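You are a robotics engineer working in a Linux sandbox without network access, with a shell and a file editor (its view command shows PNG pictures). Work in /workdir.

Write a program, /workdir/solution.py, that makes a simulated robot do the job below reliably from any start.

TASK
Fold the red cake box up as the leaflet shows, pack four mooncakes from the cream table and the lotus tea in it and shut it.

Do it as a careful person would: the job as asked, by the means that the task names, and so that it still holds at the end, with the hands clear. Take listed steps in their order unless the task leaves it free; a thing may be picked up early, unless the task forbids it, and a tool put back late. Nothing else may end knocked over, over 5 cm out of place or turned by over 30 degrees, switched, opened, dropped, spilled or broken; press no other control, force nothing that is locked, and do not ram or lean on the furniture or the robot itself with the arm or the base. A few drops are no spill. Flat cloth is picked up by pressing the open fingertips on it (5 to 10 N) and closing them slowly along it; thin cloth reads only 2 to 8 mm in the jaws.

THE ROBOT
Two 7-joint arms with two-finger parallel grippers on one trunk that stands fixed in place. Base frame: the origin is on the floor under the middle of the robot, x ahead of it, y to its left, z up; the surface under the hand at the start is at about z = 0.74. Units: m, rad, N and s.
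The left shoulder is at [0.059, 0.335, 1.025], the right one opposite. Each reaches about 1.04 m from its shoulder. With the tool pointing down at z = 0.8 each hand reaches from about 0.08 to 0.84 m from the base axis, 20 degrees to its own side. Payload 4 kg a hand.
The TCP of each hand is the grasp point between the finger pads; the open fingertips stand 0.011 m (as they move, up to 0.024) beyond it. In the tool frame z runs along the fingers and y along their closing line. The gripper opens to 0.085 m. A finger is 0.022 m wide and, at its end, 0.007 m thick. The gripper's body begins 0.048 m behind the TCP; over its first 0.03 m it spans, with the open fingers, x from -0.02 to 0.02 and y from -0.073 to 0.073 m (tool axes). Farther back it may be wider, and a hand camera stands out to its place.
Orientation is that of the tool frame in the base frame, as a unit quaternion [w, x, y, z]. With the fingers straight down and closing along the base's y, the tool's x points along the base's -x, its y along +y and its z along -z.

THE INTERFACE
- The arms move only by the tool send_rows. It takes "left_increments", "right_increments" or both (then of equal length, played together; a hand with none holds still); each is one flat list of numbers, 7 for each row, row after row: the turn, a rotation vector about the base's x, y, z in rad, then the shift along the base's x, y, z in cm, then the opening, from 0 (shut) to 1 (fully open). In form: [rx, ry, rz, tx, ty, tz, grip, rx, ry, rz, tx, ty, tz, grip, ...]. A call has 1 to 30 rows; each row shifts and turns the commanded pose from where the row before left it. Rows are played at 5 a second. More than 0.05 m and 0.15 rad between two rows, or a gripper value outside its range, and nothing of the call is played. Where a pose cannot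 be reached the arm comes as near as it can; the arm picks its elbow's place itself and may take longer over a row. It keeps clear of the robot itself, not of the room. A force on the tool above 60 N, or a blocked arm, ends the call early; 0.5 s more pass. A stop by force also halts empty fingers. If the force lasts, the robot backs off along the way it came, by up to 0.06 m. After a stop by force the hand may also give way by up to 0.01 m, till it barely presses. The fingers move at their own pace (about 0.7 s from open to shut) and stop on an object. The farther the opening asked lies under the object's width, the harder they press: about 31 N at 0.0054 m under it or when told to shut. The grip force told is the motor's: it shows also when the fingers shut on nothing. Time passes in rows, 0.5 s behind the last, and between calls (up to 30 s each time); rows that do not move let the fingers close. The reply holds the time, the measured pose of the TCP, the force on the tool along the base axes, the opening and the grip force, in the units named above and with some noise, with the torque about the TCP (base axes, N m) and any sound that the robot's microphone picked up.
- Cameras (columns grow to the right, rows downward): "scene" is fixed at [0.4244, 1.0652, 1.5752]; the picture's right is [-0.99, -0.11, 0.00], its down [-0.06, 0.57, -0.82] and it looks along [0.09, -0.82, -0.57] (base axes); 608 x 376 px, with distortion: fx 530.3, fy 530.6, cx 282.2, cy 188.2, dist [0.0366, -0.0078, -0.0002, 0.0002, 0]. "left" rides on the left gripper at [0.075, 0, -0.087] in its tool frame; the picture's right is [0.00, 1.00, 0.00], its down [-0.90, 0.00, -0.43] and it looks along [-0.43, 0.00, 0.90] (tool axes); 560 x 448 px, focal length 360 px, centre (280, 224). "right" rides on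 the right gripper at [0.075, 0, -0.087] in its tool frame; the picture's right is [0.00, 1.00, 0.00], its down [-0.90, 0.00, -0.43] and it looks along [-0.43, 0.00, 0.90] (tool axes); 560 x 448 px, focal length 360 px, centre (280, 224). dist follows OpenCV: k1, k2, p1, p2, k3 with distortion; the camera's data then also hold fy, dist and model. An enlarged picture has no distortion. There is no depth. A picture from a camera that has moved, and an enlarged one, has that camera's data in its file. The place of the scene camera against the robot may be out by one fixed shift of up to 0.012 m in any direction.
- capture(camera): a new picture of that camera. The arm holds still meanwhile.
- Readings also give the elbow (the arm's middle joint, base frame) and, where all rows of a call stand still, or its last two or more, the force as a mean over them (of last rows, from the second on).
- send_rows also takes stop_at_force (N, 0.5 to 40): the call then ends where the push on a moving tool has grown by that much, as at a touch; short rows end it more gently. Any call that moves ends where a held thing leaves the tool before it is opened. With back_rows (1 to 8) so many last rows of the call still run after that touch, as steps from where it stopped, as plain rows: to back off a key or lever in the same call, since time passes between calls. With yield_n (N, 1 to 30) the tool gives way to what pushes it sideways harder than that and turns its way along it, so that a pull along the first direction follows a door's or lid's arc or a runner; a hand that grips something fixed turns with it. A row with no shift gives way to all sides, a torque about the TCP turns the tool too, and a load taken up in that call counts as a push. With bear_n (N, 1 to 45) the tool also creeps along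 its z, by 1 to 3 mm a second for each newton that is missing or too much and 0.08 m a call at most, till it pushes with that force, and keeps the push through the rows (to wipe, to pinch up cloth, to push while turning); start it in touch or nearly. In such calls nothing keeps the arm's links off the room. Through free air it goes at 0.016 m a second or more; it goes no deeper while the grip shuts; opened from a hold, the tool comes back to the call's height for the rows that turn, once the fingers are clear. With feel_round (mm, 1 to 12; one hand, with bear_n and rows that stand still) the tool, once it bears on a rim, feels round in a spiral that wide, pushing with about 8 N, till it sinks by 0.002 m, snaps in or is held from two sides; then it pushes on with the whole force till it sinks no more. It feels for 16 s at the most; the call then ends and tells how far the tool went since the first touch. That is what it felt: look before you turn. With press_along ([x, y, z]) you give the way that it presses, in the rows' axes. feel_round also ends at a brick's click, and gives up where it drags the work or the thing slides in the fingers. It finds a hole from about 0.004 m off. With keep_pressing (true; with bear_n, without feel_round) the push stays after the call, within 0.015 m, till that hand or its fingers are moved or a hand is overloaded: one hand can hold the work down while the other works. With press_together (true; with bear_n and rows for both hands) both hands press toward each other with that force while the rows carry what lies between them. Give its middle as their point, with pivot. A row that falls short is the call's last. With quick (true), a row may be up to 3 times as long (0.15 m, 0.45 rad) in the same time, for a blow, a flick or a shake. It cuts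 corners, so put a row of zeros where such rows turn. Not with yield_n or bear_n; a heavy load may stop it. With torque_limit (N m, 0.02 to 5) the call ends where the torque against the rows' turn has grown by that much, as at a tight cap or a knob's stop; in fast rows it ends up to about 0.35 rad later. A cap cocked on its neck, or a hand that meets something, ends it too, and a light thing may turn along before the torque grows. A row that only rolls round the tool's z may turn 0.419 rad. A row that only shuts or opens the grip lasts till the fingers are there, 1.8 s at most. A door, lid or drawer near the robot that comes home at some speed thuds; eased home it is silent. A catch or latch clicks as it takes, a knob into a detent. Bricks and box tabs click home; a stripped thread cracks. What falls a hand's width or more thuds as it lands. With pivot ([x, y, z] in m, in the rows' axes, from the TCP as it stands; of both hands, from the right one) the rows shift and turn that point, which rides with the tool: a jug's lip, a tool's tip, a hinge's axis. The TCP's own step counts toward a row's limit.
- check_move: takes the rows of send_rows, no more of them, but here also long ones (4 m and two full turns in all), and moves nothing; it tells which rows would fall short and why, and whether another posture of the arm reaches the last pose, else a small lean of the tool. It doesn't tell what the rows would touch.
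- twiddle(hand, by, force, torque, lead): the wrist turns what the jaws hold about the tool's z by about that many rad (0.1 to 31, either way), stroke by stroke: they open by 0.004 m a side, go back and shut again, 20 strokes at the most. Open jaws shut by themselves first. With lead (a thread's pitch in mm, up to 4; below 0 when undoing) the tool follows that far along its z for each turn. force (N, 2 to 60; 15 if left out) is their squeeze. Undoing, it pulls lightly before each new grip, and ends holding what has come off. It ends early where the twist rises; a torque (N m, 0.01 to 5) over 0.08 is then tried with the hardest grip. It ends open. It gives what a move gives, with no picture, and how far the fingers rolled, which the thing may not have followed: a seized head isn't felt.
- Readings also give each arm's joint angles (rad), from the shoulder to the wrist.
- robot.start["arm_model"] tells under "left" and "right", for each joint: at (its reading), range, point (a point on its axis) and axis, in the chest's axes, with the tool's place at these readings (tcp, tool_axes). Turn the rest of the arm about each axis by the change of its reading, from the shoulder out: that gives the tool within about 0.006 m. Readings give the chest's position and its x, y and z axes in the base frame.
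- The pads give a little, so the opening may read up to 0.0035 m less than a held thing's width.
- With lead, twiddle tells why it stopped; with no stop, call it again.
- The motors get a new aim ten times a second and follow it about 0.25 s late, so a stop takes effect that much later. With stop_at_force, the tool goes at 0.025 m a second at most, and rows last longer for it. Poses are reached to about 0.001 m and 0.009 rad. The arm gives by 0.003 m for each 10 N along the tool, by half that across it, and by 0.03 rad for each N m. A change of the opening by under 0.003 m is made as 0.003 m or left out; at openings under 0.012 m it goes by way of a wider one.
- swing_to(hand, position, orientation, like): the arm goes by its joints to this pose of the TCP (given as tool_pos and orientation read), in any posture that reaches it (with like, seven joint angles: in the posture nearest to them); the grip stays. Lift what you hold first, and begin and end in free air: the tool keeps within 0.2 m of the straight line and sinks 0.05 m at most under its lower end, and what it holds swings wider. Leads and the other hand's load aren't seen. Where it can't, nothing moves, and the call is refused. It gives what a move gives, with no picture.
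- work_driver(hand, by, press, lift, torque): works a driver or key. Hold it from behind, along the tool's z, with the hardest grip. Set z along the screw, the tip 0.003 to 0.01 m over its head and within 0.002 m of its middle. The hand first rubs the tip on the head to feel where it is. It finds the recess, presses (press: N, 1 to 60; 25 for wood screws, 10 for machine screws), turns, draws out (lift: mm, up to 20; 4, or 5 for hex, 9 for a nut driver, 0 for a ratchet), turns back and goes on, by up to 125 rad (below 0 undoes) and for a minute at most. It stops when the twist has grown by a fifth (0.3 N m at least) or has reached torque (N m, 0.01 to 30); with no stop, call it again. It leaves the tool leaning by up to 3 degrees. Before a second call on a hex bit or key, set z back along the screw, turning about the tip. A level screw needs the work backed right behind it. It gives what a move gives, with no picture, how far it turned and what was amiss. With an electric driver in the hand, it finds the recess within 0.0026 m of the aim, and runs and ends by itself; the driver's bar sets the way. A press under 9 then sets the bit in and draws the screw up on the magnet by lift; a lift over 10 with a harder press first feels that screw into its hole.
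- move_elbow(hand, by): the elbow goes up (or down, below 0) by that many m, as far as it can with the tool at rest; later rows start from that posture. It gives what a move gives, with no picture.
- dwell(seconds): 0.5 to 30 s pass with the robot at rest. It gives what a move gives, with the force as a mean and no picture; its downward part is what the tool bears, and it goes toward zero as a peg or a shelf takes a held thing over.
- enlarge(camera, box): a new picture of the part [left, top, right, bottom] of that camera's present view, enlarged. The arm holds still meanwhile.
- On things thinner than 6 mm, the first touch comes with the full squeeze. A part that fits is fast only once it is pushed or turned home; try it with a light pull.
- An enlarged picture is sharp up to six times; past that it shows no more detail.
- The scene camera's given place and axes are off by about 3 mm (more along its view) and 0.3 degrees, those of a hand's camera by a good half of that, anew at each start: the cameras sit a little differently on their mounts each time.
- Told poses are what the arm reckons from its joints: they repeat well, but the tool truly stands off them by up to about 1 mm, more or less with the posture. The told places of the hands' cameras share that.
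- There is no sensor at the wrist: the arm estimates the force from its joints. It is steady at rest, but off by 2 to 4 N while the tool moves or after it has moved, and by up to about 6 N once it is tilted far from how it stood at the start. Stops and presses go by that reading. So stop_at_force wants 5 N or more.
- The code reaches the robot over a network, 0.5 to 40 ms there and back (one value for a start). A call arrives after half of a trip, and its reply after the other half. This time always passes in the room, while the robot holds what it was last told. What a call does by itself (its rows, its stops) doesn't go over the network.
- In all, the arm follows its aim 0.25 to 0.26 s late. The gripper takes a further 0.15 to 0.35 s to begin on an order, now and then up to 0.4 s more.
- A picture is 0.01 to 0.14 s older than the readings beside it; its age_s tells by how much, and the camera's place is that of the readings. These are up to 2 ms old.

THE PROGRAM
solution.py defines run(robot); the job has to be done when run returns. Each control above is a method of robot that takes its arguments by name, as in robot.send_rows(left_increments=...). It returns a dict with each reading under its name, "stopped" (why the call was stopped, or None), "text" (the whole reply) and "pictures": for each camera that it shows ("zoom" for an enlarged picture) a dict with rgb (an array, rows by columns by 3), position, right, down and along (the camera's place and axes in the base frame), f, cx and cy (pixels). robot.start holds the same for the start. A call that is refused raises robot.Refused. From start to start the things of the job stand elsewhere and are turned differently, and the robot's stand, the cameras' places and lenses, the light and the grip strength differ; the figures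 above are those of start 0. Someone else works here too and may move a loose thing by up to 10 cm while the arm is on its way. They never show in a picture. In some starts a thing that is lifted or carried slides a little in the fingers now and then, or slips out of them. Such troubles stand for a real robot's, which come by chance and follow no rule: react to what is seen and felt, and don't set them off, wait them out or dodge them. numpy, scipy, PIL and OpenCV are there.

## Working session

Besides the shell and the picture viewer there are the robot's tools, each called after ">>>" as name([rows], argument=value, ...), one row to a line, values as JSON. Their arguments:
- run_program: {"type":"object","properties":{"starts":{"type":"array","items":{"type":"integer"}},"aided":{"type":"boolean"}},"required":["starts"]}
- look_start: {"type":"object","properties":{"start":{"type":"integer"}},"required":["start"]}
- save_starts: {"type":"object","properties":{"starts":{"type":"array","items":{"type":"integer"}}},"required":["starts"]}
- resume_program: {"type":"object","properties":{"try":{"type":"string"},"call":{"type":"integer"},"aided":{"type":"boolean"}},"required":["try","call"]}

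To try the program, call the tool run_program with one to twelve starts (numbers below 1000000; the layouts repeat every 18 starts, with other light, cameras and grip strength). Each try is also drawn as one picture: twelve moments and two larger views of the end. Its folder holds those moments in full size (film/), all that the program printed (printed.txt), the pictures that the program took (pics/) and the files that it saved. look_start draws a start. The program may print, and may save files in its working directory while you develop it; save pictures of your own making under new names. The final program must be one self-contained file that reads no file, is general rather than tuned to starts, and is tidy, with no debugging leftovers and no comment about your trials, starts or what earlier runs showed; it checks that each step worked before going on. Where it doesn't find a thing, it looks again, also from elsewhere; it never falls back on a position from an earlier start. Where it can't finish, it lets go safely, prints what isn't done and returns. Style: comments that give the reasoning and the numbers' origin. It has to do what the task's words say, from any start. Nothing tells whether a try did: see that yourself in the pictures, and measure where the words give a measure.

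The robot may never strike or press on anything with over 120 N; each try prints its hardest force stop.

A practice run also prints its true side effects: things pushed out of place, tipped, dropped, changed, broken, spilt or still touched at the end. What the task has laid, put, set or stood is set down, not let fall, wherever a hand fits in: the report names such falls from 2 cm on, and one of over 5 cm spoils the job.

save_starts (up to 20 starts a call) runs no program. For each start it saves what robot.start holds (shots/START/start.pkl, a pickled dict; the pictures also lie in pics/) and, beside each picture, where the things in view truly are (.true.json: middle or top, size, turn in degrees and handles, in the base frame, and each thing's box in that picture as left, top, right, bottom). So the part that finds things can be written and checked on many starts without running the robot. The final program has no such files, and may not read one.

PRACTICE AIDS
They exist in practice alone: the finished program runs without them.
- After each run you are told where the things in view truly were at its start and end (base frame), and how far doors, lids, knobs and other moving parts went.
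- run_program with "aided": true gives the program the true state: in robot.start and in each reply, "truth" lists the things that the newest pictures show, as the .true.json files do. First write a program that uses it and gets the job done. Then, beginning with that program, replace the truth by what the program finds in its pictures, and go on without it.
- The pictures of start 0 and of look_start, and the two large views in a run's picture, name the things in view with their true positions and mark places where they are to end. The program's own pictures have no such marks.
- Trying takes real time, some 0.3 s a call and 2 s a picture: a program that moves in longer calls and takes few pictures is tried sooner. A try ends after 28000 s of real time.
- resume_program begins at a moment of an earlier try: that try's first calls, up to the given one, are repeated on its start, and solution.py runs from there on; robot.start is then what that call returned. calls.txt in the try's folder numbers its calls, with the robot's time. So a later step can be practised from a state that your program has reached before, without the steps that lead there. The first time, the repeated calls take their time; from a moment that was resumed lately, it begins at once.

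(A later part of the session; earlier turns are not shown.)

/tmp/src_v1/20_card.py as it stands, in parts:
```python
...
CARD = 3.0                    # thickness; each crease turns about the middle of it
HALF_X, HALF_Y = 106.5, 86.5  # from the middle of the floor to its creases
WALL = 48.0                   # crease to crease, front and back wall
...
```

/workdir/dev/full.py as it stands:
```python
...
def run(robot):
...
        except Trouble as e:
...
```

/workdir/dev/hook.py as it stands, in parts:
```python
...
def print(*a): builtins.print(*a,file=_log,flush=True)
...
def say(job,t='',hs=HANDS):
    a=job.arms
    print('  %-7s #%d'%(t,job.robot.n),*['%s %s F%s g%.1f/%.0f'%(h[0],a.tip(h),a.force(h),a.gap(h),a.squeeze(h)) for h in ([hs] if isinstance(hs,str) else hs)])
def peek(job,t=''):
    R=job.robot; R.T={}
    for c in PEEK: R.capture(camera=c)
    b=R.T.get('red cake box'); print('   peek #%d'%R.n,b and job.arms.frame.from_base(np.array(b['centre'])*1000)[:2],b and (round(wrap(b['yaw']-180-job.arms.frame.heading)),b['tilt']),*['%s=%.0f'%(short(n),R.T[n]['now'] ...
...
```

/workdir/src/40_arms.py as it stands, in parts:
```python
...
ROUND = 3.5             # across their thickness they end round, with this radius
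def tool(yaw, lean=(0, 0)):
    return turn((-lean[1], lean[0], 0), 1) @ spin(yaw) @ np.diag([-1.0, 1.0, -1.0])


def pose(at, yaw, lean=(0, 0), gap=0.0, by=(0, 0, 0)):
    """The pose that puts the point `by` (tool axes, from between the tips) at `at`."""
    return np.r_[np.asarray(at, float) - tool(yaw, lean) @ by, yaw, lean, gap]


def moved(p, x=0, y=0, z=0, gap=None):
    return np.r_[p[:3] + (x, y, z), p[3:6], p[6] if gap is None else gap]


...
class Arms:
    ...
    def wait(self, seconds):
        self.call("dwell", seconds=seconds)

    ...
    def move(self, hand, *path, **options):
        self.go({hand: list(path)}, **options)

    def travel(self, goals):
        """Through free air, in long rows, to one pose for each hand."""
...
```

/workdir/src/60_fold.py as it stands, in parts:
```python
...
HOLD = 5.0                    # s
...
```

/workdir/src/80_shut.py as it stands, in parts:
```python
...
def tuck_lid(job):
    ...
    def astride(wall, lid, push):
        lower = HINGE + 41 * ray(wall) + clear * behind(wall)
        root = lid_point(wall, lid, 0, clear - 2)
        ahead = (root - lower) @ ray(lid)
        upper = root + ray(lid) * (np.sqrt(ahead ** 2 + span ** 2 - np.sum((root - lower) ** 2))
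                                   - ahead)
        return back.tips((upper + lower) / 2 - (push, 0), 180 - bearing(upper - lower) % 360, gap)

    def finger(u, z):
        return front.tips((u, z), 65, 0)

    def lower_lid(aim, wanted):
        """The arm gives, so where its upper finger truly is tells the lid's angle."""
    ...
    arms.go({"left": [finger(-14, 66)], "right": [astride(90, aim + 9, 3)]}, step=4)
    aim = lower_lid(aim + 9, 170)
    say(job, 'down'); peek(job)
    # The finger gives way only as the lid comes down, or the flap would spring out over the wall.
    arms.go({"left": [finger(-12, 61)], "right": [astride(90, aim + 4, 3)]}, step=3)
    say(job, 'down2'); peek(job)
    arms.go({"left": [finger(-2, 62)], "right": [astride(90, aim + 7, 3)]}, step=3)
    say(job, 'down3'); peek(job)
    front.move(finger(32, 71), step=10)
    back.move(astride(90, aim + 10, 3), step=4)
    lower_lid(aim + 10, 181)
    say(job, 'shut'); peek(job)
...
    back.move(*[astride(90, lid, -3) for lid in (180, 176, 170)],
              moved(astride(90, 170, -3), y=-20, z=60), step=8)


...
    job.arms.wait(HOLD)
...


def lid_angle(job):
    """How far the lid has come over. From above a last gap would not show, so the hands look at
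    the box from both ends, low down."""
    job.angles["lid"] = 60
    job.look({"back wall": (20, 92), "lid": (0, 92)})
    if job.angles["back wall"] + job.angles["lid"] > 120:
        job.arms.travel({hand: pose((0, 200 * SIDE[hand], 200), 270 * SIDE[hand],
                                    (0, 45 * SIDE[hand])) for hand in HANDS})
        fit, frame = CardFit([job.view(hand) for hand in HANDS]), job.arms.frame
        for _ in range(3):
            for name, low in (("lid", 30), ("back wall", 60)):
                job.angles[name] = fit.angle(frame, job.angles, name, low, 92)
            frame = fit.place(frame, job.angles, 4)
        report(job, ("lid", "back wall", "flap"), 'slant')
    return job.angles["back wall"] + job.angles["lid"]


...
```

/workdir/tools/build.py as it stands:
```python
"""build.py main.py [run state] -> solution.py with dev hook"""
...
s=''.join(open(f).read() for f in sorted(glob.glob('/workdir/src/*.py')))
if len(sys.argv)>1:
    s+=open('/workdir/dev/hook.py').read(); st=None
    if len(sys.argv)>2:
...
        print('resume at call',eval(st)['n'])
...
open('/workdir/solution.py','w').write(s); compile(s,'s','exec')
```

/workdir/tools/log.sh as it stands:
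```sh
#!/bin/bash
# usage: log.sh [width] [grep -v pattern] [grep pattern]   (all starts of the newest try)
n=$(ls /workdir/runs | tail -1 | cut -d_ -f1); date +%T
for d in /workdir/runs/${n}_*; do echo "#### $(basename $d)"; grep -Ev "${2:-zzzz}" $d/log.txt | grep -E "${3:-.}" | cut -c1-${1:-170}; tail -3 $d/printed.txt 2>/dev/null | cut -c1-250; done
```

>>> resume_program(try="057_start1", call=150, aided=true)

```text
start 1: the program ran to its end; ended at 327 s after 28 calls; force stops 0; side effects: none; picture: runs/059_start1/film.png
truly, at the start (base frame, m): red cake box middle [0.528, 0.014, 0.741], turned 149.0 degrees; mooncake middle [0.499, 0.341, 0.753], turned -63.0 degrees; red cake box inside top [0.528, 0.013, 0.743], turned 149.0 degrees; mooncake middle [0.562, -0.398, 0.753], turned -17.0 degrees; mooncake middle [0.403, 0.312, 0.753], turned -74.0 degrees; mooncake middle [0.728, -0.348, 0.753], turned 50.0 degrees; lotus tea middle [0.668, -0.224, 0.754], turned 149.0 degrees; red cake box left lid wing middle [0.52, -0.236, 0.741], turned to 0.0 degrees (shut 90.0, open 0.0); red cake box lid middle [0.418, -0.171, 0.741], turned to 0.0 degrees (shut 90.0, open 0.0); red cake box right front ear middle [0.474, 0.178, 0.741], turned to -0.0 degrees (shut 90.0, open 0.0); red cake box left back ear middle [0.584, -0.147, 0.741], turned to 0.0 degrees (shut 90.0, open 0.0); red cake box lid flap middle [0.366, -0.258, 0.741], turned to 0.0 degrees (shut 90.0, open 0.0); red cake box wall top middle [0.599, 0.133, 0.741], turned to -0.0 degrees (shut 90.0, open 0.0); red cake box inner wall middle [0.613, 0.156, 0.741], turned to -0.0 degrees (shut 90.0, open 0.0); red cake box front wall middle [0.585, 0.11, 0.741], turned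 to -0.0 degrees (shut 90.0, open 0.0); red cake box back wall middle [0.472, -0.081, 0.741], turned to -0.0 degrees (shut 90.0, open 0.0)
truly, at the end (base frame, m): red cake box middle [0.511, 0.081, 0.742], turned 177.0 degrees; mooncake middle [0.499, 0.341, 0.753], turned -63.0 degrees; red cake box inside top [0.511, 0.079, 0.743], turned 177.0 degrees; mooncake middle [0.562, -0.398, 0.753], turned -17.0 degrees; mooncake middle [0.403, 0.312, 0.753], turned -74.0 degrees; mooncake middle [0.728, -0.348, 0.753], turned 50.0 degrees; lotus tea middle [0.668, -0.224, 0.754], turned 149.0 degrees; red cake box wall top middle [0.515, 0.164, 0.79], turned to 88.2 degrees (shut 90.0, open 0.0); red cake box inner wall middle [0.515, 0.161, 0.766], turned to 90.9 degrees (shut 90.0, open 0.0); red cake box front wall middle [0.516, 0.168, 0.766], turned to 89.4 degrees (shut 90.0, open 0.0); red cake box lid middle [0.501, -0.135, 0.741], turned to 0.0 degrees (shut 90.0, open 0.0); red cake box lid flap middle [0.496, -0.236, 0.742], turned to 0.0 degrees (shut 90.0, open 0.0); red cake box right side middle [0.405, 0.086, 0.766], turned to 89.1 degrees (shut 90.0, open 0.0); red cake box left side middle [0.618, 0.076, 0.766], turned to 89.1 degrees (shut 90.0, open 0.0); red cake box right lid wing middle [0.38, -0.132, 0.742], turned to 0.0 degrees (shut 90.0, open 0.0); red cake box left lid wing middle [0.621, -0.144, 0.742], turned to 0.0 degrees (shut 90.0, open 0.0)
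truly, parts that move: red cake box left lid wing turns from 90 (shut) to 0 (open) degrees: 0 at the start, 0 to 0 on the way, 0 at the end; red cake box lid turns from 90 (shut) to 0 (open) degrees: 0 at the start, 0 to 0 on the way, 0 at the end; red cake box right front ear turns from 90 (shut) to 0 (open) degrees: -0 at the start, -0 to 119.7 on the way, 89.6 at the end; red cake box left back ear turns from 90 (shut) to 0 (open) degrees: 0 at the start, -5.6 to 0 on the way, -5.6 at the end; red cake box lid flap turns from 90 (shut) to 0 (open) degrees: 0 at the start, 0 to 0 on the way, 0 at the end; red cake box wall top turns from 90 (shut) to 0 (open) degrees: -0 at the start, -0 to 88.2 on the way, 88.2 at the end; red cake box inner wall turns from 90 (shut) to 0 (open) degrees: -0 at the start, -0 to 121.3 on the way, 90.9 at the end; red cake box front wall turns from 90 (shut) to 0 (open) degrees: -0 at the start, -0 to 95 on the way, 89.4 at the end
```

```bash
cd /workdir; tools/log.sh 150 'bite|first|up  '; python3 tools/build.py dev/full.py 057_start13 packed
```

```text
03:57:39
#### 059_start1
  roll1   #158 l [43.6 66.8 39.4] F[-0.6  5.3  3.6] g46.0/2 r [  0.2 -44.7   7.2] F[-1.2 -1.6 35.2] g0.0/28
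  roll2   #159 l [44.9 71.3 16.7] F[-1.1 -2.6  9.9] g29.1/6 r [  0.3 -44.7   7.2] F[-1.2 -1.6 35.2] g0.0/28
  push-8  #160 l [44.9 77.4 12.7] F[-1.9 -1.5  8.9] g16.1/37 r [  0.2 -44.7   7.2] F[-1.2 -1.4 35. ] g0.0/28
  push-4  #161 l [44.9 80.8 12.3] F[-0.4 -3.7  6.8] g9.1/38 r [  0.3 -44.6   7.2] F[-1.5 -1.2 34.8] g0.0/27
  seat22  #167 l [45.4 83.3 11.2] F[-0.8  0.5  4.8] g9.1/38 r [-70.1  82.3  54.2] F[-3.  -3.1 21.3] g0.0/31
  slack   #168 l [43.8 84.9  7.9] F[ 1.4  2.3 -0.4] g9.1/38 r [-69.8  82.6  53.5] F[-1.3 -2.8 19.9] g0.0/30
  seat33  #172 l [44.4 84.1  7.8] F[0.1 3.1 1.8] g9.1/38 r [-69.9  82.4  53.3] F[-1.1 -1.4 30.7] g0.0/30
   !! #173 t=321.3 ['heard: click, click']
  slack   #173 l [43.5 84.2  8.1] F[-2.   2.2  3. ] g9.1/38 r [-69.8  81.7  51.7] F[-1.4 -0.9 29. ] g0.0/30
look #178 t=327 p2 [508.9  83.2  -2. ] err[-2.1  2.2  1. ] fw=90/89 (wt 88) (iw 91) fs=86/89 (ffe 90) ns=90/89
== front #178 t=327 real 278
resume at call 326
```

>>> resume_program(try="057_start13", call=326, aided=true)

```text
start 13: the program ran to its end; ended at 645 s after 24 calls; force stops 0; side effects: none; picture: runs/060_start13/film.png
truly, at the start (base frame, m): red cake box middle [0.607, 0.079, 0.742], turned 164.0 degrees; mooncake middle [0.616, -0.311, 0.753], turned -144.0 degrees; red cake box inside top [0.607, 0.077, 0.743], turned 164.0 degrees; mooncake middle [0.417, 0.453, 0.753], turned -113.0 degrees; mooncake middle [0.676, 0.351, 0.753], turned -33.0 degrees; mooncake middle [0.823, -0.209, 0.753], turned -19.0 degrees; lotus tea middle [0.741, -0.152, 0.754], turned 124.0 degrees; red cake box right front ear middle [0.514, 0.224, 0.742], turned to -0.0 degrees (shut 90.0, open 0.0); red cake box inner wall middle [0.654, 0.237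, 0.742], turned to 0.0 degrees (shut 90.0, open 0.0); red cake box wall top middle [0.646, 0.212, 0.742], turned to 0.0 degrees (shut 90.0, open 0.0); red cake box front wall middle [0.639, 0.185, 0.742], turned to -0.0 degrees (shut 90.0, open 0.0); red cake box right side middle [0.482, 0.116, 0.742], turned to -0.0 degrees (shut 90.0, open 0.0); red cake box right lid wing middle [0.43, -0.097, 0.742], turned to 0.0 degrees (shut 90.0, open 0.0); red cake box lid flap middle [0.518, -0.225, 0.741], turned to 0.0 degrees (shut 90.0, open 0.0); red cake box lid middle [0.546, -0.128, 0.741], turned to 0.0 degrees (shut 90.0, open 0.0); red cake box left front ear middle [0.764, 0.15, 0.742], turned to 0.0 degrees (shut 90.0, open 0.0)
truly, at the end (base frame, m): red cake box middle [0.53, 0.074, 0.741], turned 176.0 degrees; red cake box wall top middle [0.535, 0.157, 0.79], turned to 80.2 degrees (shut 90.0, open 0.0); red cake box lid flap middle [0.535, 0.149, 0.778], turned to 90.2 degrees (shut 90.0, open 0.0); red cake box lid middle [0.529, 0.067, 0.793], turned to 89.1 degrees (shut 90.0, open 0.0); red cake box inner wall middle [0.535, 0.153, 0.767], turned to 98.9 degrees (shut 90.0, open 0.0); red cake box front wall middle [0.535, 0.16, 0.766], turned to 89.5 degrees (shut 90.0, open 0.0); red cake box left lid wing middle [0.63, 0.065, 0.775], turned to 93.1 degrees (shut 90.0, open 0.0); red cake box right lid wing middle [0.428, 0.078, 0.775], turned to 89.6 degrees (shut 90.0, open 0.0); red cake box left side middle [0.637, 0.067, 0.766], turned to 88.9 degrees (shut 90.0, open 0.0); red cake box right side middle [0.423, 0.08, 0.766], turned to 88.8 degrees (shut 90.0, open 0.0); red cake box back wall middle [0.524, -0.014, 0.766], turned to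 88.2 degrees (shut 90.0, open 0.0); box leaflet middle [0.882, 0.142, 0.873], turned -93.0 degrees
truly, parts that move: red cake box right front ear turns from 90 (shut) to 0 (open) degrees: -0 at the start, -17.8 to 149.6 on the way, 89.6 at the end; red cake box inner wall turns from 90 (shut) to 0 (open) degrees: 0 at the start, -0.2 to 109.6 on the way, 98.9 at the end; red cake box wall top turns from 90 (shut) to 0 (open) degrees: 0 at the start, -0.4 to 88.8 on the way, 80.2 at the end; red cake box front wall turns from 90 (shut) to 0 (open) degrees: -0 at the start, -0 to 95.4 on the way, 89.5 at the end; red cake box right side turns from 90 (shut) to 0 (open) degrees: -0 at the start, -0 to 142.5 on the way, 88.8 at the end; red cake box right lid wing turns from 90 (shut) to 0 (open) degrees: 0 at the start, 0 to 159.9 on the way, 89.6 at the end; red cake box lid flap turns from 90 (shut) to 0 (open) degrees: 0 at the start, 0 to 119.1 on the way, 90.2 at the end; red cake box lid turns from 90 (shut) to 0 (open) degrees: 0 at the start, -6.1 to 89.1 on the way, 89.1 at the end
DONE
```

```bash
cd /workdir; tools/log.sh 150
```

```text
04:16:17
#### 060_start13
  under   #329 l [ 0.2 89.9 41.7] F[-0.4  2.4 -1.1] g0.0/17 r [  -0.8 -130.   100.2] F[ 0.7 -1.6 -0.7] g70.7/0
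  over    #330 l [ 0.2 91.  42. ] F[ 0.2  3.7 -1.6] g0.0/17 r [ -0.4 -53.7  55.6] F[-0.4 -1.9  4.2] g72.5/0
   lid 162 163 -1.7247858946040253
  left off #331 l [ -0.5 112.1  79.7] F[-2.7 -1.  -1.6] g0.0/17 r [ -0.4 -53.8  55. ] F[ 0.2 -1.3  3.2] g72.0/0
  flap    #332 l [-0.4 66.9 80.1] F[-0.2  5.9 -0.9] g0.0/17 r [ -0.4 -54.8  56. ] F[ 0.5 -3.2  4.1] g73.2/2
   lid 170 172 -0.7816432032022358
  down    #333 l [-0.5 70.8 64.6] F[-1.1  2.4 -0.5] g0.0/17 r [ -0.3 -52.5  52.3] F[-0.2 -5.6  7.6] g74.7/5
   peek #334 [1.1 3.4] (0, 0) fw=90 wt=80 iw=99 bw=87 l=77 f=114 ffe=90 fbe=91 nfe=90 nbe=94
  down2   #335 l [-0.5 72.8 59.4] F[-1.6  2.4 -0.3] g0.0/17 r [ -0.3 -51.7  51.1] F[-1.2 -2.4  6.7] g76.0/6
   peek #336 [1.1 3.4] (0, 0) fw=90 wt=80 iw=99 bw=87 l=79 f=110 ffe=90 fbe=91 nfe=90 nbe=94
  down3   #337 l [-0.8 81.5 60.4] F[-1.  -1.1 -0.1] g0.0/16 r [ -0.1 -51.5  48. ] F[ 0.8 -1.8  6.2] g74.0/2
   peek #338 [1.1 3.4] (0, 0) fw=90 wt=80 iw=99 bw=89 l=83 f=94 ffe=90 fbe=91 nfe=90 nbe=94
   !! #340 t=626.5 ['stopped in row 1 (right hand): the held thing left the tool; the commanded pose is now the measured one']
   lid 181 182 -0.9119857492113561
  shut    #341 l [ -0.  115.7  69.2] F[-1.7  0.6 -0.5] g0.0/17 r [ -0.2 -50.7  44.4] F[-1.8 -3.6  4. ] g73.2/1
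look #346 t=639 p5 [529.2  74.2  -4. ] err[-0.8  0.2 -0. ] (wt 80) (iw 99) bw=92/88 l=81/89 (f 90) (nw 90)
slant #349 t=642 p7 [529.2  74.2  -4. ] err[-0.8  0.2 -0. ] (wt 80) (iw 99) bw=88/88 l=90/89 f=72/90 (nw 90)
== shut #349 t=642 real 1056
DONE
```

```bash
cd /workdir; python3 - <<'EOF'
def sub(f,a,b,n=1):
    s=open(f).read(); assert s.count(a)>=1,(f,a); open(f,'w').write(s.replace(a,b,n))
f='src/80_shut.py'
s=open(f).read()
a=s.index("    front.move(finger(32, 71), step=10)"); b=s.index('def lid_angle')
s=s[:a]+'''    front.move(finger(32, 71), step=10)
    back.move(astride(90, aim + 10, 3), step=4)
    lower_lid(aim + 10, 181)
    say(job, 'shut'); peek(job)
    press_lid(job)
    back.move(*[astride(90, lid, -3) for lid in (180, 176, 170)],
              moved(astride(90, 170, -3), y=-20, z=60), step=8)


def press_lid(job):
    """Once the flap is in, a fingertip on the lid's front edge brings it flush with the walls."""
    spot = pose((0, HALF_Y - 24, WALL + CARD), 180, (0, 35), by=(0, -ROUND, 0))
    job.arms.travel({"left": moved(spot, y=15, z=50)})
    job.arms.move("left", moved(spot, z=35), moved(spot, z=-2), step=6)
    say(job, 'pressed'); peek(job)
    job.arms.wait(HOLD)
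    job.arms.move("left", moved(spot, z=30), step=8)


'''+s[b:]
open(f,'w').write(s)
EOF
python3 - <<'EOF'
import sys; sys.path.insert(0,'/workdir/tools')
from ana import *
print(tool(180,(0,35)), pose((0,62.5,51),180,(0,35),by=(0,-ROUND,0)))
EOF
python3 tools/build.py dev/full.py 057_start13 packed; sed -n '/^def tuck_lid/,/^def press_lid/p' src/80_shut.py | tail -32
```

```text
[[ 1.  -0.   0. ]
 [-0.  -0.8 -0.6]
 [ 0.   0.6 -0.8]] [ -0.   59.6  53.  180.    0.   35.    0. ]
resume at call 326
    first = under(rest, rest, 150)
    arms.travel({"left": finger(45, 75), "right": moved(first, y=-70, z=110)})
    arms.go({"left": [finger(20, 43), finger(6, 43)], "right": [moved(first, y=-60), first]})
    back.move(under(38, 50, 140), under(44, 70, 125), under(50, 92, 100), step=14)
    say(job, 'under')
    back.move(*[astride(*p) for p in ((47, 115, 0), (65, 116, 0), (80, 118, 3), (90, 120, 5),
                                      (90, 135, 5), (90, 150, 4), (90, 163, 3))], step=8, degrees=4)
    say(job, 'over')
    # At 162 the flap's edge hangs 18 over the front wall.
    aim = lower_lid(163, 162)
    front.move(finger(28, 43), finger(28, 81))
    say(job, 'left off')
    front.move(finger(2, 81), finger(-19, 81), step=6)
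    say(job, 'flap')
    arms.go({"left": [finger(-14, 66)], "right": [astride(90, aim + 9, 3)]}, step=4)
    aim = lower_lid(aim + 9, 170)
    say(job, 'down'); peek(job)
    # The finger gives way only as the lid comes down, or the flap would spring out over the wall.
    arms.go({"left": [finger(-12, 61)], "right": [astride(90, aim + 4, 3)]}, step=3)
    say(job, 'down2'); peek(job)
    arms.go({"left": [finger(-2, 62)], "right": [astride(90, aim + 7, 3)]}, step=3)
    say(job, 'down3'); peek(job)
    front.move(finger(32, 71), step=10)
    back.move(astride(90, aim + 10, 3), step=4)
    lower_lid(aim + 10, 181)
    say(job, 'shut'); peek(job)
    press_lid(job)
    back.move(*[astride(90, lid, -3) for lid in (180, 176, 170)],
              moved(astride(90, 170, -3), y=-20, z=60), step=8)


def press_lid(job):
```

>>> resume_program(try="057_start13", call=326, aided=true)

```text
start 13: the program ran to its end; ended at 650 s after 29 calls; force stops 0; side effects: none; picture: runs/061_start13/film.png
truly, at the start (base frame, m): red cake box middle [0.607, 0.079, 0.742], turned 164.0 degrees; mooncake middle [0.616, -0.311, 0.753], turned -144.0 degrees; red cake box inside top [0.607, 0.077, 0.743], turned 164.0 degrees; mooncake middle [0.417, 0.453, 0.753], turned -113.0 degrees; mooncake middle [0.676, 0.351, 0.753], turned -33.0 degrees; mooncake middle [0.823, -0.209, 0.753], turned -19.0 degrees; lotus tea middle [0.741, -0.152, 0.754], turned 124.0 degrees; red cake box right front ear middle [0.514, 0.224, 0.742], turned to -0.0 degrees (shut 90.0, open 0.0); red cake box inner wall middle [0.654, 0.237, 0.742], turned to 0.0 degrees (shut 90.0, open 0.0); red cake box wall top middle [0.646, 0.212, 0.742], turned to 0.0 degrees (shut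 90.0, open 0.0); red cake box front wall middle [0.639, 0.185, 0.742], turned to -0.0 degrees (shut 90.0, open 0.0); red cake box right side middle [0.482, 0.116, 0.742], turned to -0.0 degrees (shut 90.0, open 0.0); red cake box right lid wing middle [0.43, -0.097, 0.742], turned to 0.0 degrees (shut 90.0, open 0.0); red cake box lid flap middle [0.518, -0.225, 0.741], turned to 0.0 degrees (shut 90.0, open 0.0); red cake box lid middle [0.546, -0.128, 0.741], turned to 0.0 degrees (shut 90.0, open 0.0); red cake box left front ear middle [0.764, 0.15, 0.742], turned to 0.0 degrees (shut 90.0, open 0.0)
truly, at the end (base frame, m): red cake box middle [0.53, 0.073, 0.741], turned 176.0 degrees; red cake box wall top middle [0.535, 0.157, 0.79], turned to 80.2 degrees (shut 90.0, open 0.0); red cake box lid middle [0.529, 0.068, 0.788], turned to 91.4 degrees (shut 90.0, open 0.0); red cake box inner wall middle [0.535, 0.153, 0.767], turned to 98.9 degrees (shut 90.0, open 0.0); red cake box front wall middle [0.535, 0.16, 0.766], turned to 89.5 degrees (shut 90.0, open 0.0); red cake box right lid wing middle [0.428, 0.077, 0.77], turned to 89.6 degrees (shut 90.0, open 0.0); red cake box right side middle [0.423, 0.08, 0.766], turned to 89.3 degrees (shut 90.0, open 0.0); red cake box left side middle [0.636, 0.066, 0.766], turned to 89.2 degrees (shut 90.0, open 0.0); red cake box back wall middle [0.524, -0.013, 0.766], turned to 89.5 degrees (shut 90.0, open 0.0); box leaflet middle [0.882, 0.142, 0.873], turned -93.0 degrees
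truly, parts that move: red cake box right front ear turns from 90 (shut) to 0 (open) degrees: -0 at the start, -17.8 to 149.6 on the way, 89.6 at the end; red cake box inner wall turns from 90 (shut) to 0 (open) degrees: 0 at the start, -0.2 to 109.6 on the way, 98.9 at the end; red cake box wall top turns from 90 (shut) to 0 (open) degrees: 0 at the start, -0.4 to 88.8 on the way, 80.2 at the end; red cake box front wall turns from 90 (shut) to 0 (open) degrees: -0 at the start, -0 to 95.4 on the way, 89.5 at the end; red cake box right side turns from 90 (shut) to 0 (open) degrees: -0 at the start, -0 to 142.5 on the way, 89.3 at the end; red cake box right lid wing turns from 90 (shut) to 0 (open) degrees: 0 at the start, 0 to 159.9 on the way, 89.6 at the end; red cake box lid flap turns from 90 (shut) to 0 (open) degrees: 0 at the start, 0 to 119.1 on the way, 88.8 at the end; red cake box lid turns from 90 (shut) to 0 (open) degrees: 0 at the start, -6.1 to 91.4 on the way, 91.4 at the end
DONE
```

```bash
cd /workdir; tools/log.sh 150 | tail -16
```

```text
  down    #333 l [-0.5 71.3 64.7] F[-0.4  2.  -0.4] g0.0/17 r [ -0.4 -52.2  52.3] F[-0.3 -4.2  6.5] g74.7/4
   peek #334 [1.1 3.4] (0, 0) fw=90 wt=80 iw=99 bw=88 l=78 f=114 ffe=90 fbe=91 nfe=90 nbe=94
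  down2   #335 l [-0.4 72.9 59.3] F[-0.2  1.7  1.4] g0.0/17 r [ -0.4 -51.8  50.9] F[-1.1 -2.6  7.9] g76.0/7
   peek #336 [1.1 3.4] (0, 0) fw=90 wt=80 iw=99 bw=88 l=80 f=110 ffe=90 fbe=91 nfe=90 nbe=94
  down3   #337 l [-0.8 81.1 60.7] F[-1.4 -1.7 -1.5] g0.0/17 r [ -0.3 -50.9  47.9] F[ 0.1 -2.5  6.1] g73.5/2
   peek #338 [1.1 3.4] (0, 0) fw=90 wt=80 iw=99 bw=90 l=83 f=95 ffe=90 fbe=91 nfe=90 nbe=94
   !! #340 t=626.8 ['stopped in row 1 (right hand): the held thing left the tool; the commanded pose is now the measured one']
   lid 181 182 -0.5720541792278095
  shut    #341 l [ -0.1 115.8  69.4] F[-0.8  0.7 -1.1] g0.0/17 r [ -0.1 -49.9  45. ] F[ 0.1 -2.4  5.7] g72.7/1
   peek #342 [1.1 3.4] (0, 0) fw=90 wt=80 iw=99 bw=90 l=87 f=93 ffe=90 fbe=91 nfe=90 nbe=94
  pressed #344 l [-0.6 59.6 51.1] F[0.8 0.7 1.9] g0.0/17 r [ -0.1 -49.7  43.3] F[ 0.6 -1.2  4.2] g71.5/0
   peek #345 [1.1 3.4] (0, 0) fw=90 wt=80 iw=99 bw=90 l=90 f=90 ffe=90 fbe=91 nfe=90 nbe=93
look #351 t=644 p7 [528.7  71.7  -3.8] err[-1.3 -1.3  0.2] (wt 80) (iw 99) bw=94/90 l=90/91 (f 89) (nw 90)
slant #354 t=647 p9 [528.7  71.7  -3.8] err[-1.3 -1.3  0.2] (wt 80) (iw 99) bw=92/90 l=87/91 f=72/89 (nw 90)
== shut #354 t=647 real 1053
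DONE
```

```bash
cd /workdir; sed -n '/^def fetch/,$p' src/70_pack.py
```

```text
def fetch(job, item, slot):
    arms, start = job.arms, job.local(item.at)
    hand = "left" if start[1] > 0 else "right"
    place_yaw = (180 + slot.axis) * SIDE[hand]

    def plan(item):
        """The thing is set down with the pitch that it was taken with, so that it stands level."""
        yaw, width = choose_grip(job, hand, item)
        at = job.local(item.at)
        for pitch in np.arange(np.interp(at[0], (170, 230), (0, 12)), 26, 2):  # off the leaflet
            ends = [arms.to_base(by_pads(p, 14, a, pitch, width))
                    for p, a in ((at, yaw), (slot.at, place_yaw))]
            if all(np.abs(within_reach(hand, p) - p).max() < 2 for p in ends):
                break
        return at, yaw, pitch, width

    # Someone may shift the thing while the hand comes, so it is taken only once it was seen twice
    # in one place from close above.
    height = 130
    for _ in range(8):
        at, yaw, pitch, width = plan(item)
        over = by_pads(at, height, yaw, pitch, width + 22)
        if arms.now(hand)[2] > 250:
            arms.travel({hand: moved(over, z=arms.now(hand)[2] - over[2] - 50)})
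        arms.move(hand, over)
        job.items = [o for o in job.items if o is not item]
        seen = [o for o in job.note_items(job.view(hand)) if o.kind == item.kind
                and np.linalg.norm(o.at - item.at) < (130 if slot_of(job, o) is None else 35)]
        if not seen and height == 220:
            raise Trouble(f"the {item.kind} is not where it was seen")
        if not seen:
            height = 220
            continue
        before, item = item, min(seen, key=lambda o: np.linalg.norm(o.at - item.at))
        print('   item', height, item.kind, job.local(item.at), '%.0f' % item.heading, item.size, '%.2f' % item.match, 'yaw %.0f pitch %.0f' % (yaw, pitch), terr(job, item))
        if height == CARRY and np.linalg.norm(item.at - before.at) < 5:
            break
        height = CARRY
    at, yaw, pitch, width = plan(item)
    grip = width - SQUASH[item.kind]
    middle = item.size[2] / 2 + 1

    low = by_pads(at, job.floor_at(item.at) + middle, yaw, pitch, width + 22)
    arms.move(hand, moved(low, z=25), step=20)
    arms.lower(hand, low)
    job.items = [o for o in job.items if o is not item]
    # A cake gives 1 mm for 1.9 N. The jaws can't make small steps, so they open before each try.
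    for _ in range(5):
        arms.move(hand, *[moved(low, gap=grip + 5)] * 4, *[moved(low, gap=grip)] * 5)
        print('   grip %.1f %.1f %.1f' % (grip, arms.gap(hand), arms.squeeze(hand)))
        if arms.squeeze(hand) > 2.8:
            break
        if arms.gap(hand) < grip + 2.5:
            grip -= min((4.2 - arms.squeeze(hand)) / 1.9, 1.5)
    else:
        raise Trouble(f"the jaws missed the {item.kind}")

    def aloft(at, yaw, pitch):
        return by_pads(at, CARRY, yaw, pitch, grip)

    way = [aloft(at, yaw, pitch)]
    if at[1] < -HALF_Y - 30:                       # round the raised lid
        way += [aloft((LANE, min(at[1], -340) if at[0] < LANE - 20 else at[1]), place_yaw, 0),
                aloft((LANE, -90), place_yaw, 0), aloft((LANE - 30, slot.at[1]), place_yaw, pitch)]
    elif at[1] > HALF_Y + 40:
        way += [aloft((slot.at[0], HALF_Y + 40), place_yaw, pitch)]
    arms.move(hand, *way, aloft(slot.at, place_yaw, pitch), step=25, carrying=True)
    say(job, 'carried', hand)
    down = by_pads(slot.at, CARD + middle, place_yaw, pitch, grip)
    arms.move(hand, moved(down, z=10), moved(down, z=3), down, step=18, carrying=True)
    say(job, 'down', hand)
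    down = moved(down, gap=width + 5)
    arms.move(hand, down, down, down, moved(down, z=70), step=25)


def next_move(job):
    """The thing to fetch next and its slot. What lies askew in the box is put right first; then
    come the cakes, those from the right hand's side for the back, and last the tea."""
    loose = [item for item in job.items if slot_of(job, item) is None]
    for item in sorted(loose, key=lambda item: (not job.floor_at(item.at), item.kind == "tea",
                                                job.local(item.at)[1])):
        free = [slot for slot in SLOTS if slot.kind == item.kind
                and all(other is item or np.linalg.norm(job.local(other.at) - slot.at) > 52
                        for other in job.items)]
        if job.floor_at(item.at):
            free.sort(key=lambda slot: np.linalg.norm(job.local(item.at) - slot.at))
        if free:
            return item, free[0]
    return None


def search_table(job):
    """Forgets where things were seen outside the box, and looks the whole table over."""
    arms = job.arms
    job.items = [item for item in job.items if job.floor_at(item.at)]
    for x, y, lean in LOOKOUTS:
        arms.travel({hand: pose(arms.frame.from_base((x, y * SIDE[hand], TABLE + 370)),
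                                -arms.frame.heading, (lean, 0)) for hand in HANDS})
        for hand in HANDS:
            job.note_items(job.view(hand))
    job.look({})


def pack(job):
    searches = 0
    for _ in range(16):
        if len({slot_of(job, item) for item in job.items} - {None}) == len(SLOTS):
            return
        move = next_move(job)
        if move:
            job.attempt(fetch, *move)
            job.look({"back wall": (10, 70)})
        elif searches < 2:
            searches += 1
            search_table(job)
        else:
            break
        print('   items', *['%s%s%s%s' % (i.kind[0], job.local(i.at).round(), '' if i.size == POSTURES[i.kind][0] else i.size, terr(job, i)) for i in job.items])
    raise Trouble("not all of the cakes and the tea lie in the box")
```

```bash
cd /workdir; ls; wc -l src/*; cat tools/build.py; cat dev/full.py; cat dev/hook.py
```

```text
dev
pics
runs
shots
solution.py
src
start0
tools
view
   69 src/10_base.py
   66 src/20_card.py
  253 src/30_sight.py
  206 src/40_arms.py
  225 src/50_job.py
  381 src/60_fold.py
  174 src/70_pack.py
  140 src/80_shut.py
 1514 total
"""build.py main.py [run state] -> solution.py with dev hook"""
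import sys,glob,os
s=''.join(open(f).read() for f in sorted(glob.glob('/workdir/src/*.py')))
if len(sys.argv)>1:
    s+=open('/workdir/dev/hook.py').read(); st=None
    if len(sys.argv)>2:
        st=[l.split(' ',1)[1] for l in open(f'/workdir/runs/{sys.argv[2]}/states.txt') if l.split()[0]==sys.argv[3]][-1]
        print('resume at call',eval(st)['n'])
    s+=f'STATE={st}\nFROM={(sys.argv[3] if st else None)!r}\nSTOP={os.environ.get("STOP")!r}\n'+open(sys.argv[1]).read()
open('/workdir/solution.py','w').write(s); compile(s,'s','exec')
NAMES='laid sides ears front bears flaps back packed shut'.split()
def run(robot):
    job=restore(robot,STATE) if STATE else Job(Proxy(robot))
    first=NAMES.index(FROM)+1 if STATE else 0
    for name,(what,step) in list(zip(NAMES,STEPS))[first:]:
        try: step(job); dump(job,name)
        except Trouble as e:
            print('GIVE UP',what,e); builtins.print('GIVE UP',what,e); say(job); peek(job); el(job); break
        if name==STOP: break
    else: builtins.print('DONE')
    job.attempt(Job.stand_back)
import builtins, time
_log=open('log.txt','w')
def print(*a): builtins.print(*a,file=_log,flush=True)
np.set_printoptions(precision=1,suppress=True,linewidth=200)
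class Proxy:
    def __init__(s,robot,n=0): s._r=robot; s.n=n; s.T={}; s.start=robot.start; s.Refused=robot.Refused; s.pics=0; s.clock=0; s.things=[]; s.tclock=-1
    def __getattr__(s,name):
        f=getattr(s._r,name)
        def g(**k):
            r=f(**k); s.n+=1; s.clock=r.get('clock',s.clock)
            if name=='capture':
                s.pics+=1; builtins.print(repr((s.pics,k['camera'],[t for t in r.get('truth',[]) if t['name'] in('mooncake','lotus tea','red cake box')])),file=open('truth.txt','a'))
                for t in r.get('truth',[]):
                    if t['name'].startswith('red cake box'): s.T[t['name'].replace('red cake box ','').replace('left','far').replace('right','near').replace('lid wing','wing').replace('lid flap','flap')]=t
                new=[t for t in r.get('truth',[]) if t['name'] in('mooncake','lotus tea')]
                s.things=new+[t for t in s.things if s.clock-s.tclock<1 and all(np.linalg.norm(np.subtract(t['centre'],u['centre']))>.01 for u in new)]; s.tclock=s.clock
            x=[l for l in r['text'].split('\n') if l.strip() and not l.startswith(('left_','right_','chest','clock')) and 'joints allow' not in l and 'stops so far' not in l]
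            if name!='capture' and (x or r['stopped']): print('   !! #%d t=%.1f'%(s.n,s.clock),str(x or r['stopped'])[:230])
            return r
        return g
def short(n): return ''.join(w[0] for w in n.split())
def report(job,names=(),tag='look'):
    R=job.robot; b=R.T.get('red cake box'); s='%s #%d t=%.0f p%d %s'%(tag,R.n,R.clock,R.pics,job.arms.frame.place)
    if b: s+=' err%s'%(job.arms.frame.place-vec(b['centre'][0]*1000,b['centre'][1]*1000,wrap(b['yaw']-180)))
    for n in PANELS:
        t=R.T.get(n,{}).get('now')
        if n in names: s+=' %s=%.0f/%s'%(short(n),job.angles[n],'%.0f'%t if t is not None else '?')
        elif t is not None and abs(t-job.angles[n])>4: s+=' (%s %.0f)'%(short(n),t)
    print(s)
    if b: builtins.print(repr(dict(n=R.n,pics=R.pics,place=job.arms.frame.place.tolist(),angles=dict(job.angles),box=[b['centre'],b['yaw']],true={n:t.get('now') for n,t in R.T.items()},names=list(names),white={h:np.array(job.white[h]).tolist() for h in HANDS})),file=open('looks.txt','a'))
_look=Job.look
def look(job,unknown,*a,**k):
    job.robot.T={}; r=_look(job,unknown,*a,**k); report(job,unknown); return r
Job.look=look
def say(job,t='',hs=HANDS):
    a=job.arms
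    print('  %-7s #%d'%(t,job.robot.n),*['%s %s F%s g%.1f/%.0f'%(h[0],a.tip(h),a.force(h),a.gap(h),a.squeeze(h)) for h in ([hs] if isinstance(hs,str) else hs)])
def peek(job,t=''):
    R=job.robot; R.T={}
    for c in PEEK: R.capture(camera=c)
    b=R.T.get('red cake box'); print('   peek #%d'%R.n,b and job.arms.frame.from_base(np.array(b['centre'])*1000)[:2],b and (round(wrap(b['yaw']-180-job.arms.frame.heading)),b['tilt']),*['%s=%.0f'%(short(n),R.T[n]['now']) for n in PANELS if 'now' in R.T.get(n,{})])
PEEK=['scene']
def dump(job,name):
    st=dict(n=job.robot.n,place=job.arms.frame.place.tolist(),aim={h:job.arms.aim[h].tolist() for h in HANDS},white={h:np.array(job.white[h]).tolist() for h in HANDS},angles={k:float(v) for k,v in job.angles.items()},edge=float(job.edge),cam=job.camera_error.tolist(),items=[(i.kind,i.at.tolist(),float(i.heading),i.size,float(i.match),bool(i.whole)) for i in job.items])
    builtins.print(name,repr(st),file=open('states.txt','a')); print('== %s #%d t=%.0f real %.0f'%(name,job.robot.n,job.robot.clock,time.time()-T0))
def restore(robot,st):
    job=Job(Proxy(robot,st['n'])); job.arms.frame=Frame(*st['place']); job.arms.aim={h:np.array(v) for h,v in st['aim'].items()}
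    job.white={h:np.array(v) for h,v in st['white'].items()}; job.angles=st['angles']; job.edge=st['edge']; job.camera_error=np.array(st.get('cam',np.zeros((2,2)))); job.patience=15
    job.items=[Item(k,np.array(a),h,s,m,True) for k,a,h,s,m,*_ in st['items']]; return job
T0=time.time()
def terr(job,item):
    T=[t for t in job.robot.things if (t['name']=='mooncake')==(item.kind=='cake')]
    if not T: return ''
    t=min(T,key=lambda t:np.linalg.norm(np.array(t['centre'][:2])*1000-item.at))
    return 'err%s'%(item.at-np.array(t['centre'][:2])*1000)+(' %.0f'%((item.heading-t['yaw']+90)%180-90) if item.kind=='tea' else '')+(' tilt%d'%t['tilt'] if t['tilt'] else '')
def el(job):
    s=job.arms.state; print(*['%s elbow %s q %s'%(h,np.array(s[h+'_elbow'])*1000,np.round(np.array(s[h+'_joint angles'])*57.3)) for h in HANDS])
```

```bash
cd /workdir; cat src/10_base.py src/20_card.py
```

```text
"""Fold the red cake box, pack four mooncakes and the lotus tea, and shut it.

Lengths are in mm, angles in degrees, forces in N. Most poses are given in the box's frame: the
origin lies on the table under the middle of the box's floor, +Y points to the front wall, -Y to
the lid and +X to the "far" side wall. The blank is first slid round till these axes are the
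robot's, so that each hand always meets each crease in the same way.
"""
import re
from collections import namedtuple

import cv2
import numpy as np
from scipy.spatial.transform import Rotation

TABLE = 740.0                                  # height of the table top, from the task's text
HANDS = ("left", "right")
SIDE = {"left": 1, "right": -1}                # on which side of the robot (+-y) a hand belongs
OTHER = {"left": "right", "right": "left"}
UP = np.array([0.0, 0.0, 1.0])


class Trouble(Exception):
    """A step did not go as it should; the message says how."""


def vec(*values):
    return np.array(values, float)


def sin(degrees):
    return np.sin(np.radians(degrees))


def cos(degrees):
    return np.cos(np.radians(degrees))


def bearing(v):
    return np.degrees(np.arctan2(v[1], v[0]))


def wrap(degrees):
    return (degrees + 180) % 360 - 180


def turn(axis, degrees):
    return Rotation.from_rotvec(np.radians(degrees) * np.asarray(axis, float)).as_matrix()


def spin(degrees):
    """Rotation about the vertical."""
    c, s = cos(degrees), sin(degrees)
    return np.array([[c, -s, 0], [s, c, 0], [0, 0, 1]])


class Frame:
    """A place on the table and a heading, against the robot's base."""

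    def __init__(self, x=0.0, y=0.0, heading=0.0):
        self.place = vec(x, y, heading)
        self.origin, self.heading, self.axes = vec(x, y, TABLE), heading, spin(heading)

    def to_base(self, points):
        return np.asarray(points, float) @ self.axes.T + self.origin

    def from_base(self, points):
        return (np.asarray(points, float) - self.origin) @ self.axes


# ------------------------------------------------------------------------------------------------
# The card. All its measures are taken from pictures of the flat blank.

CARD = 3.0                    # thickness; each crease turns about the middle of it
HALF_X, HALF_Y = 106.5, 86.5  # from the middle of the floor to its creases
WALL = 48.0                   # crease to crease, front and back wall
WALL_TOP = 6.8                # the strip between the front wall and the inner wall
LID = 163.0

# A panel hangs on its parent by a crease through `hinge` and extends `length` along `out`. Its
# outline is in (along the crease, out from it) and begins and ends on the crease.
Panel = namedtuple("Panel", "parent hinge out length outline")


def panel(parent, hinge, out, outline):
    outline = np.array(outline, float)
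    return Panel(parent, vec(*hinge, CARD / 2), vec(*out, 0), outline[:, 1].max(), outline)


def both_ways(half):
    return half + [(-s, d) for s, d in half[::-1]]


def make_panels():
    panels = {
        "front wall": panel("floor", (0, HALF_Y), (0, 1), both_ways([(108, 0), (108, WALL)])),
        "wall top": panel("front wall", (0, HALF_Y + WALL), (0, 1),
                          both_ways([(104, 0), (104, WALL_TOP)])),
        "inner wall": panel("wall top", (0, HALF_Y + WALL + WALL_TOP), (0, 1),
                            both_ways([(103.5, 0), (101, 45.2)])),
        "back wall": panel("floor", (0, -HALF_Y), (0, -1), both_ways([(108, 0), (108, WALL)])),
        "lid": panel("back wall", (0, -HALF_Y - WALL), (0, -1), both_ways([(102, 0), (102, LID)])),
        "flap": panel("lid", (0, -HALF_Y - WALL - LID), (0, -1), both_ways([(97.5, 0), (86, 40)])),
    }
    wing = [(3.5, 0), (6, 8), (11, 15), (20, 24), (34, 33), (51, 40.5), (141, 40.5), (156, 0)]
    for name, sx in (("far", 1), ("near", -1)):
        panels[name + " side"] = panel("floor", (sx * HALF_X, 0), (sx, 0),
                                       both_ways([(84.5, 0), (84.5, 47)]))
        panels[name + " wing"] = panel("lid", (sx * 102, -HALF_Y - WALL), (sx, 0),
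                                       [(sx * s, d) for s, d in wing])
        for end, sy, length in (("front", 1, 59.5), ("back", -1, 54.5)):
            ear = [(2.5, 0), (2.5, length), (35.5, length), (45.5, length - 20), (45.5, 0)]
            panels[f"{name} {end} ear"] = panel(name + " side", (sx * HALF_X, sy * 83), (0, sy),
                                                [(sx * sy * s, d) for s, d in ear])
    return panels


PANELS = make_panels()
FLOOR = np.array([(HALF_X, HALF_Y), (HALF_X, -HALF_Y), (-HALF_X, -HALF_Y), (-HALF_X, HALF_Y)])


def card_shape(angles):
    """Middle surface and inner normal of each panel, in the box's frame, with the creases folded
    by `angles`."""
    placed = {"floor": (np.eye(3), np.zeros(3))}
    shape = {"floor": (np.c_[FLOOR, np.full(4, CARD / 2)], UP)}
    for name, p in PANELS.items():
        along = np.cross(p.out, UP)
        fold = turn(along, angles.get(name, 0))
        axes, shift = placed[p.parent]
        axes, shift = placed[name] = axes @ fold, shift + axes @ (p.hinge - fold @ p.hinge)
        flat = p.hinge + np.outer(p.outline[:, 0], along) + np.outer(p.outline[:, 1], p.out)
        shape[name] = flat @ axes.T + shift, axes[:, 2]
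    return shape
```

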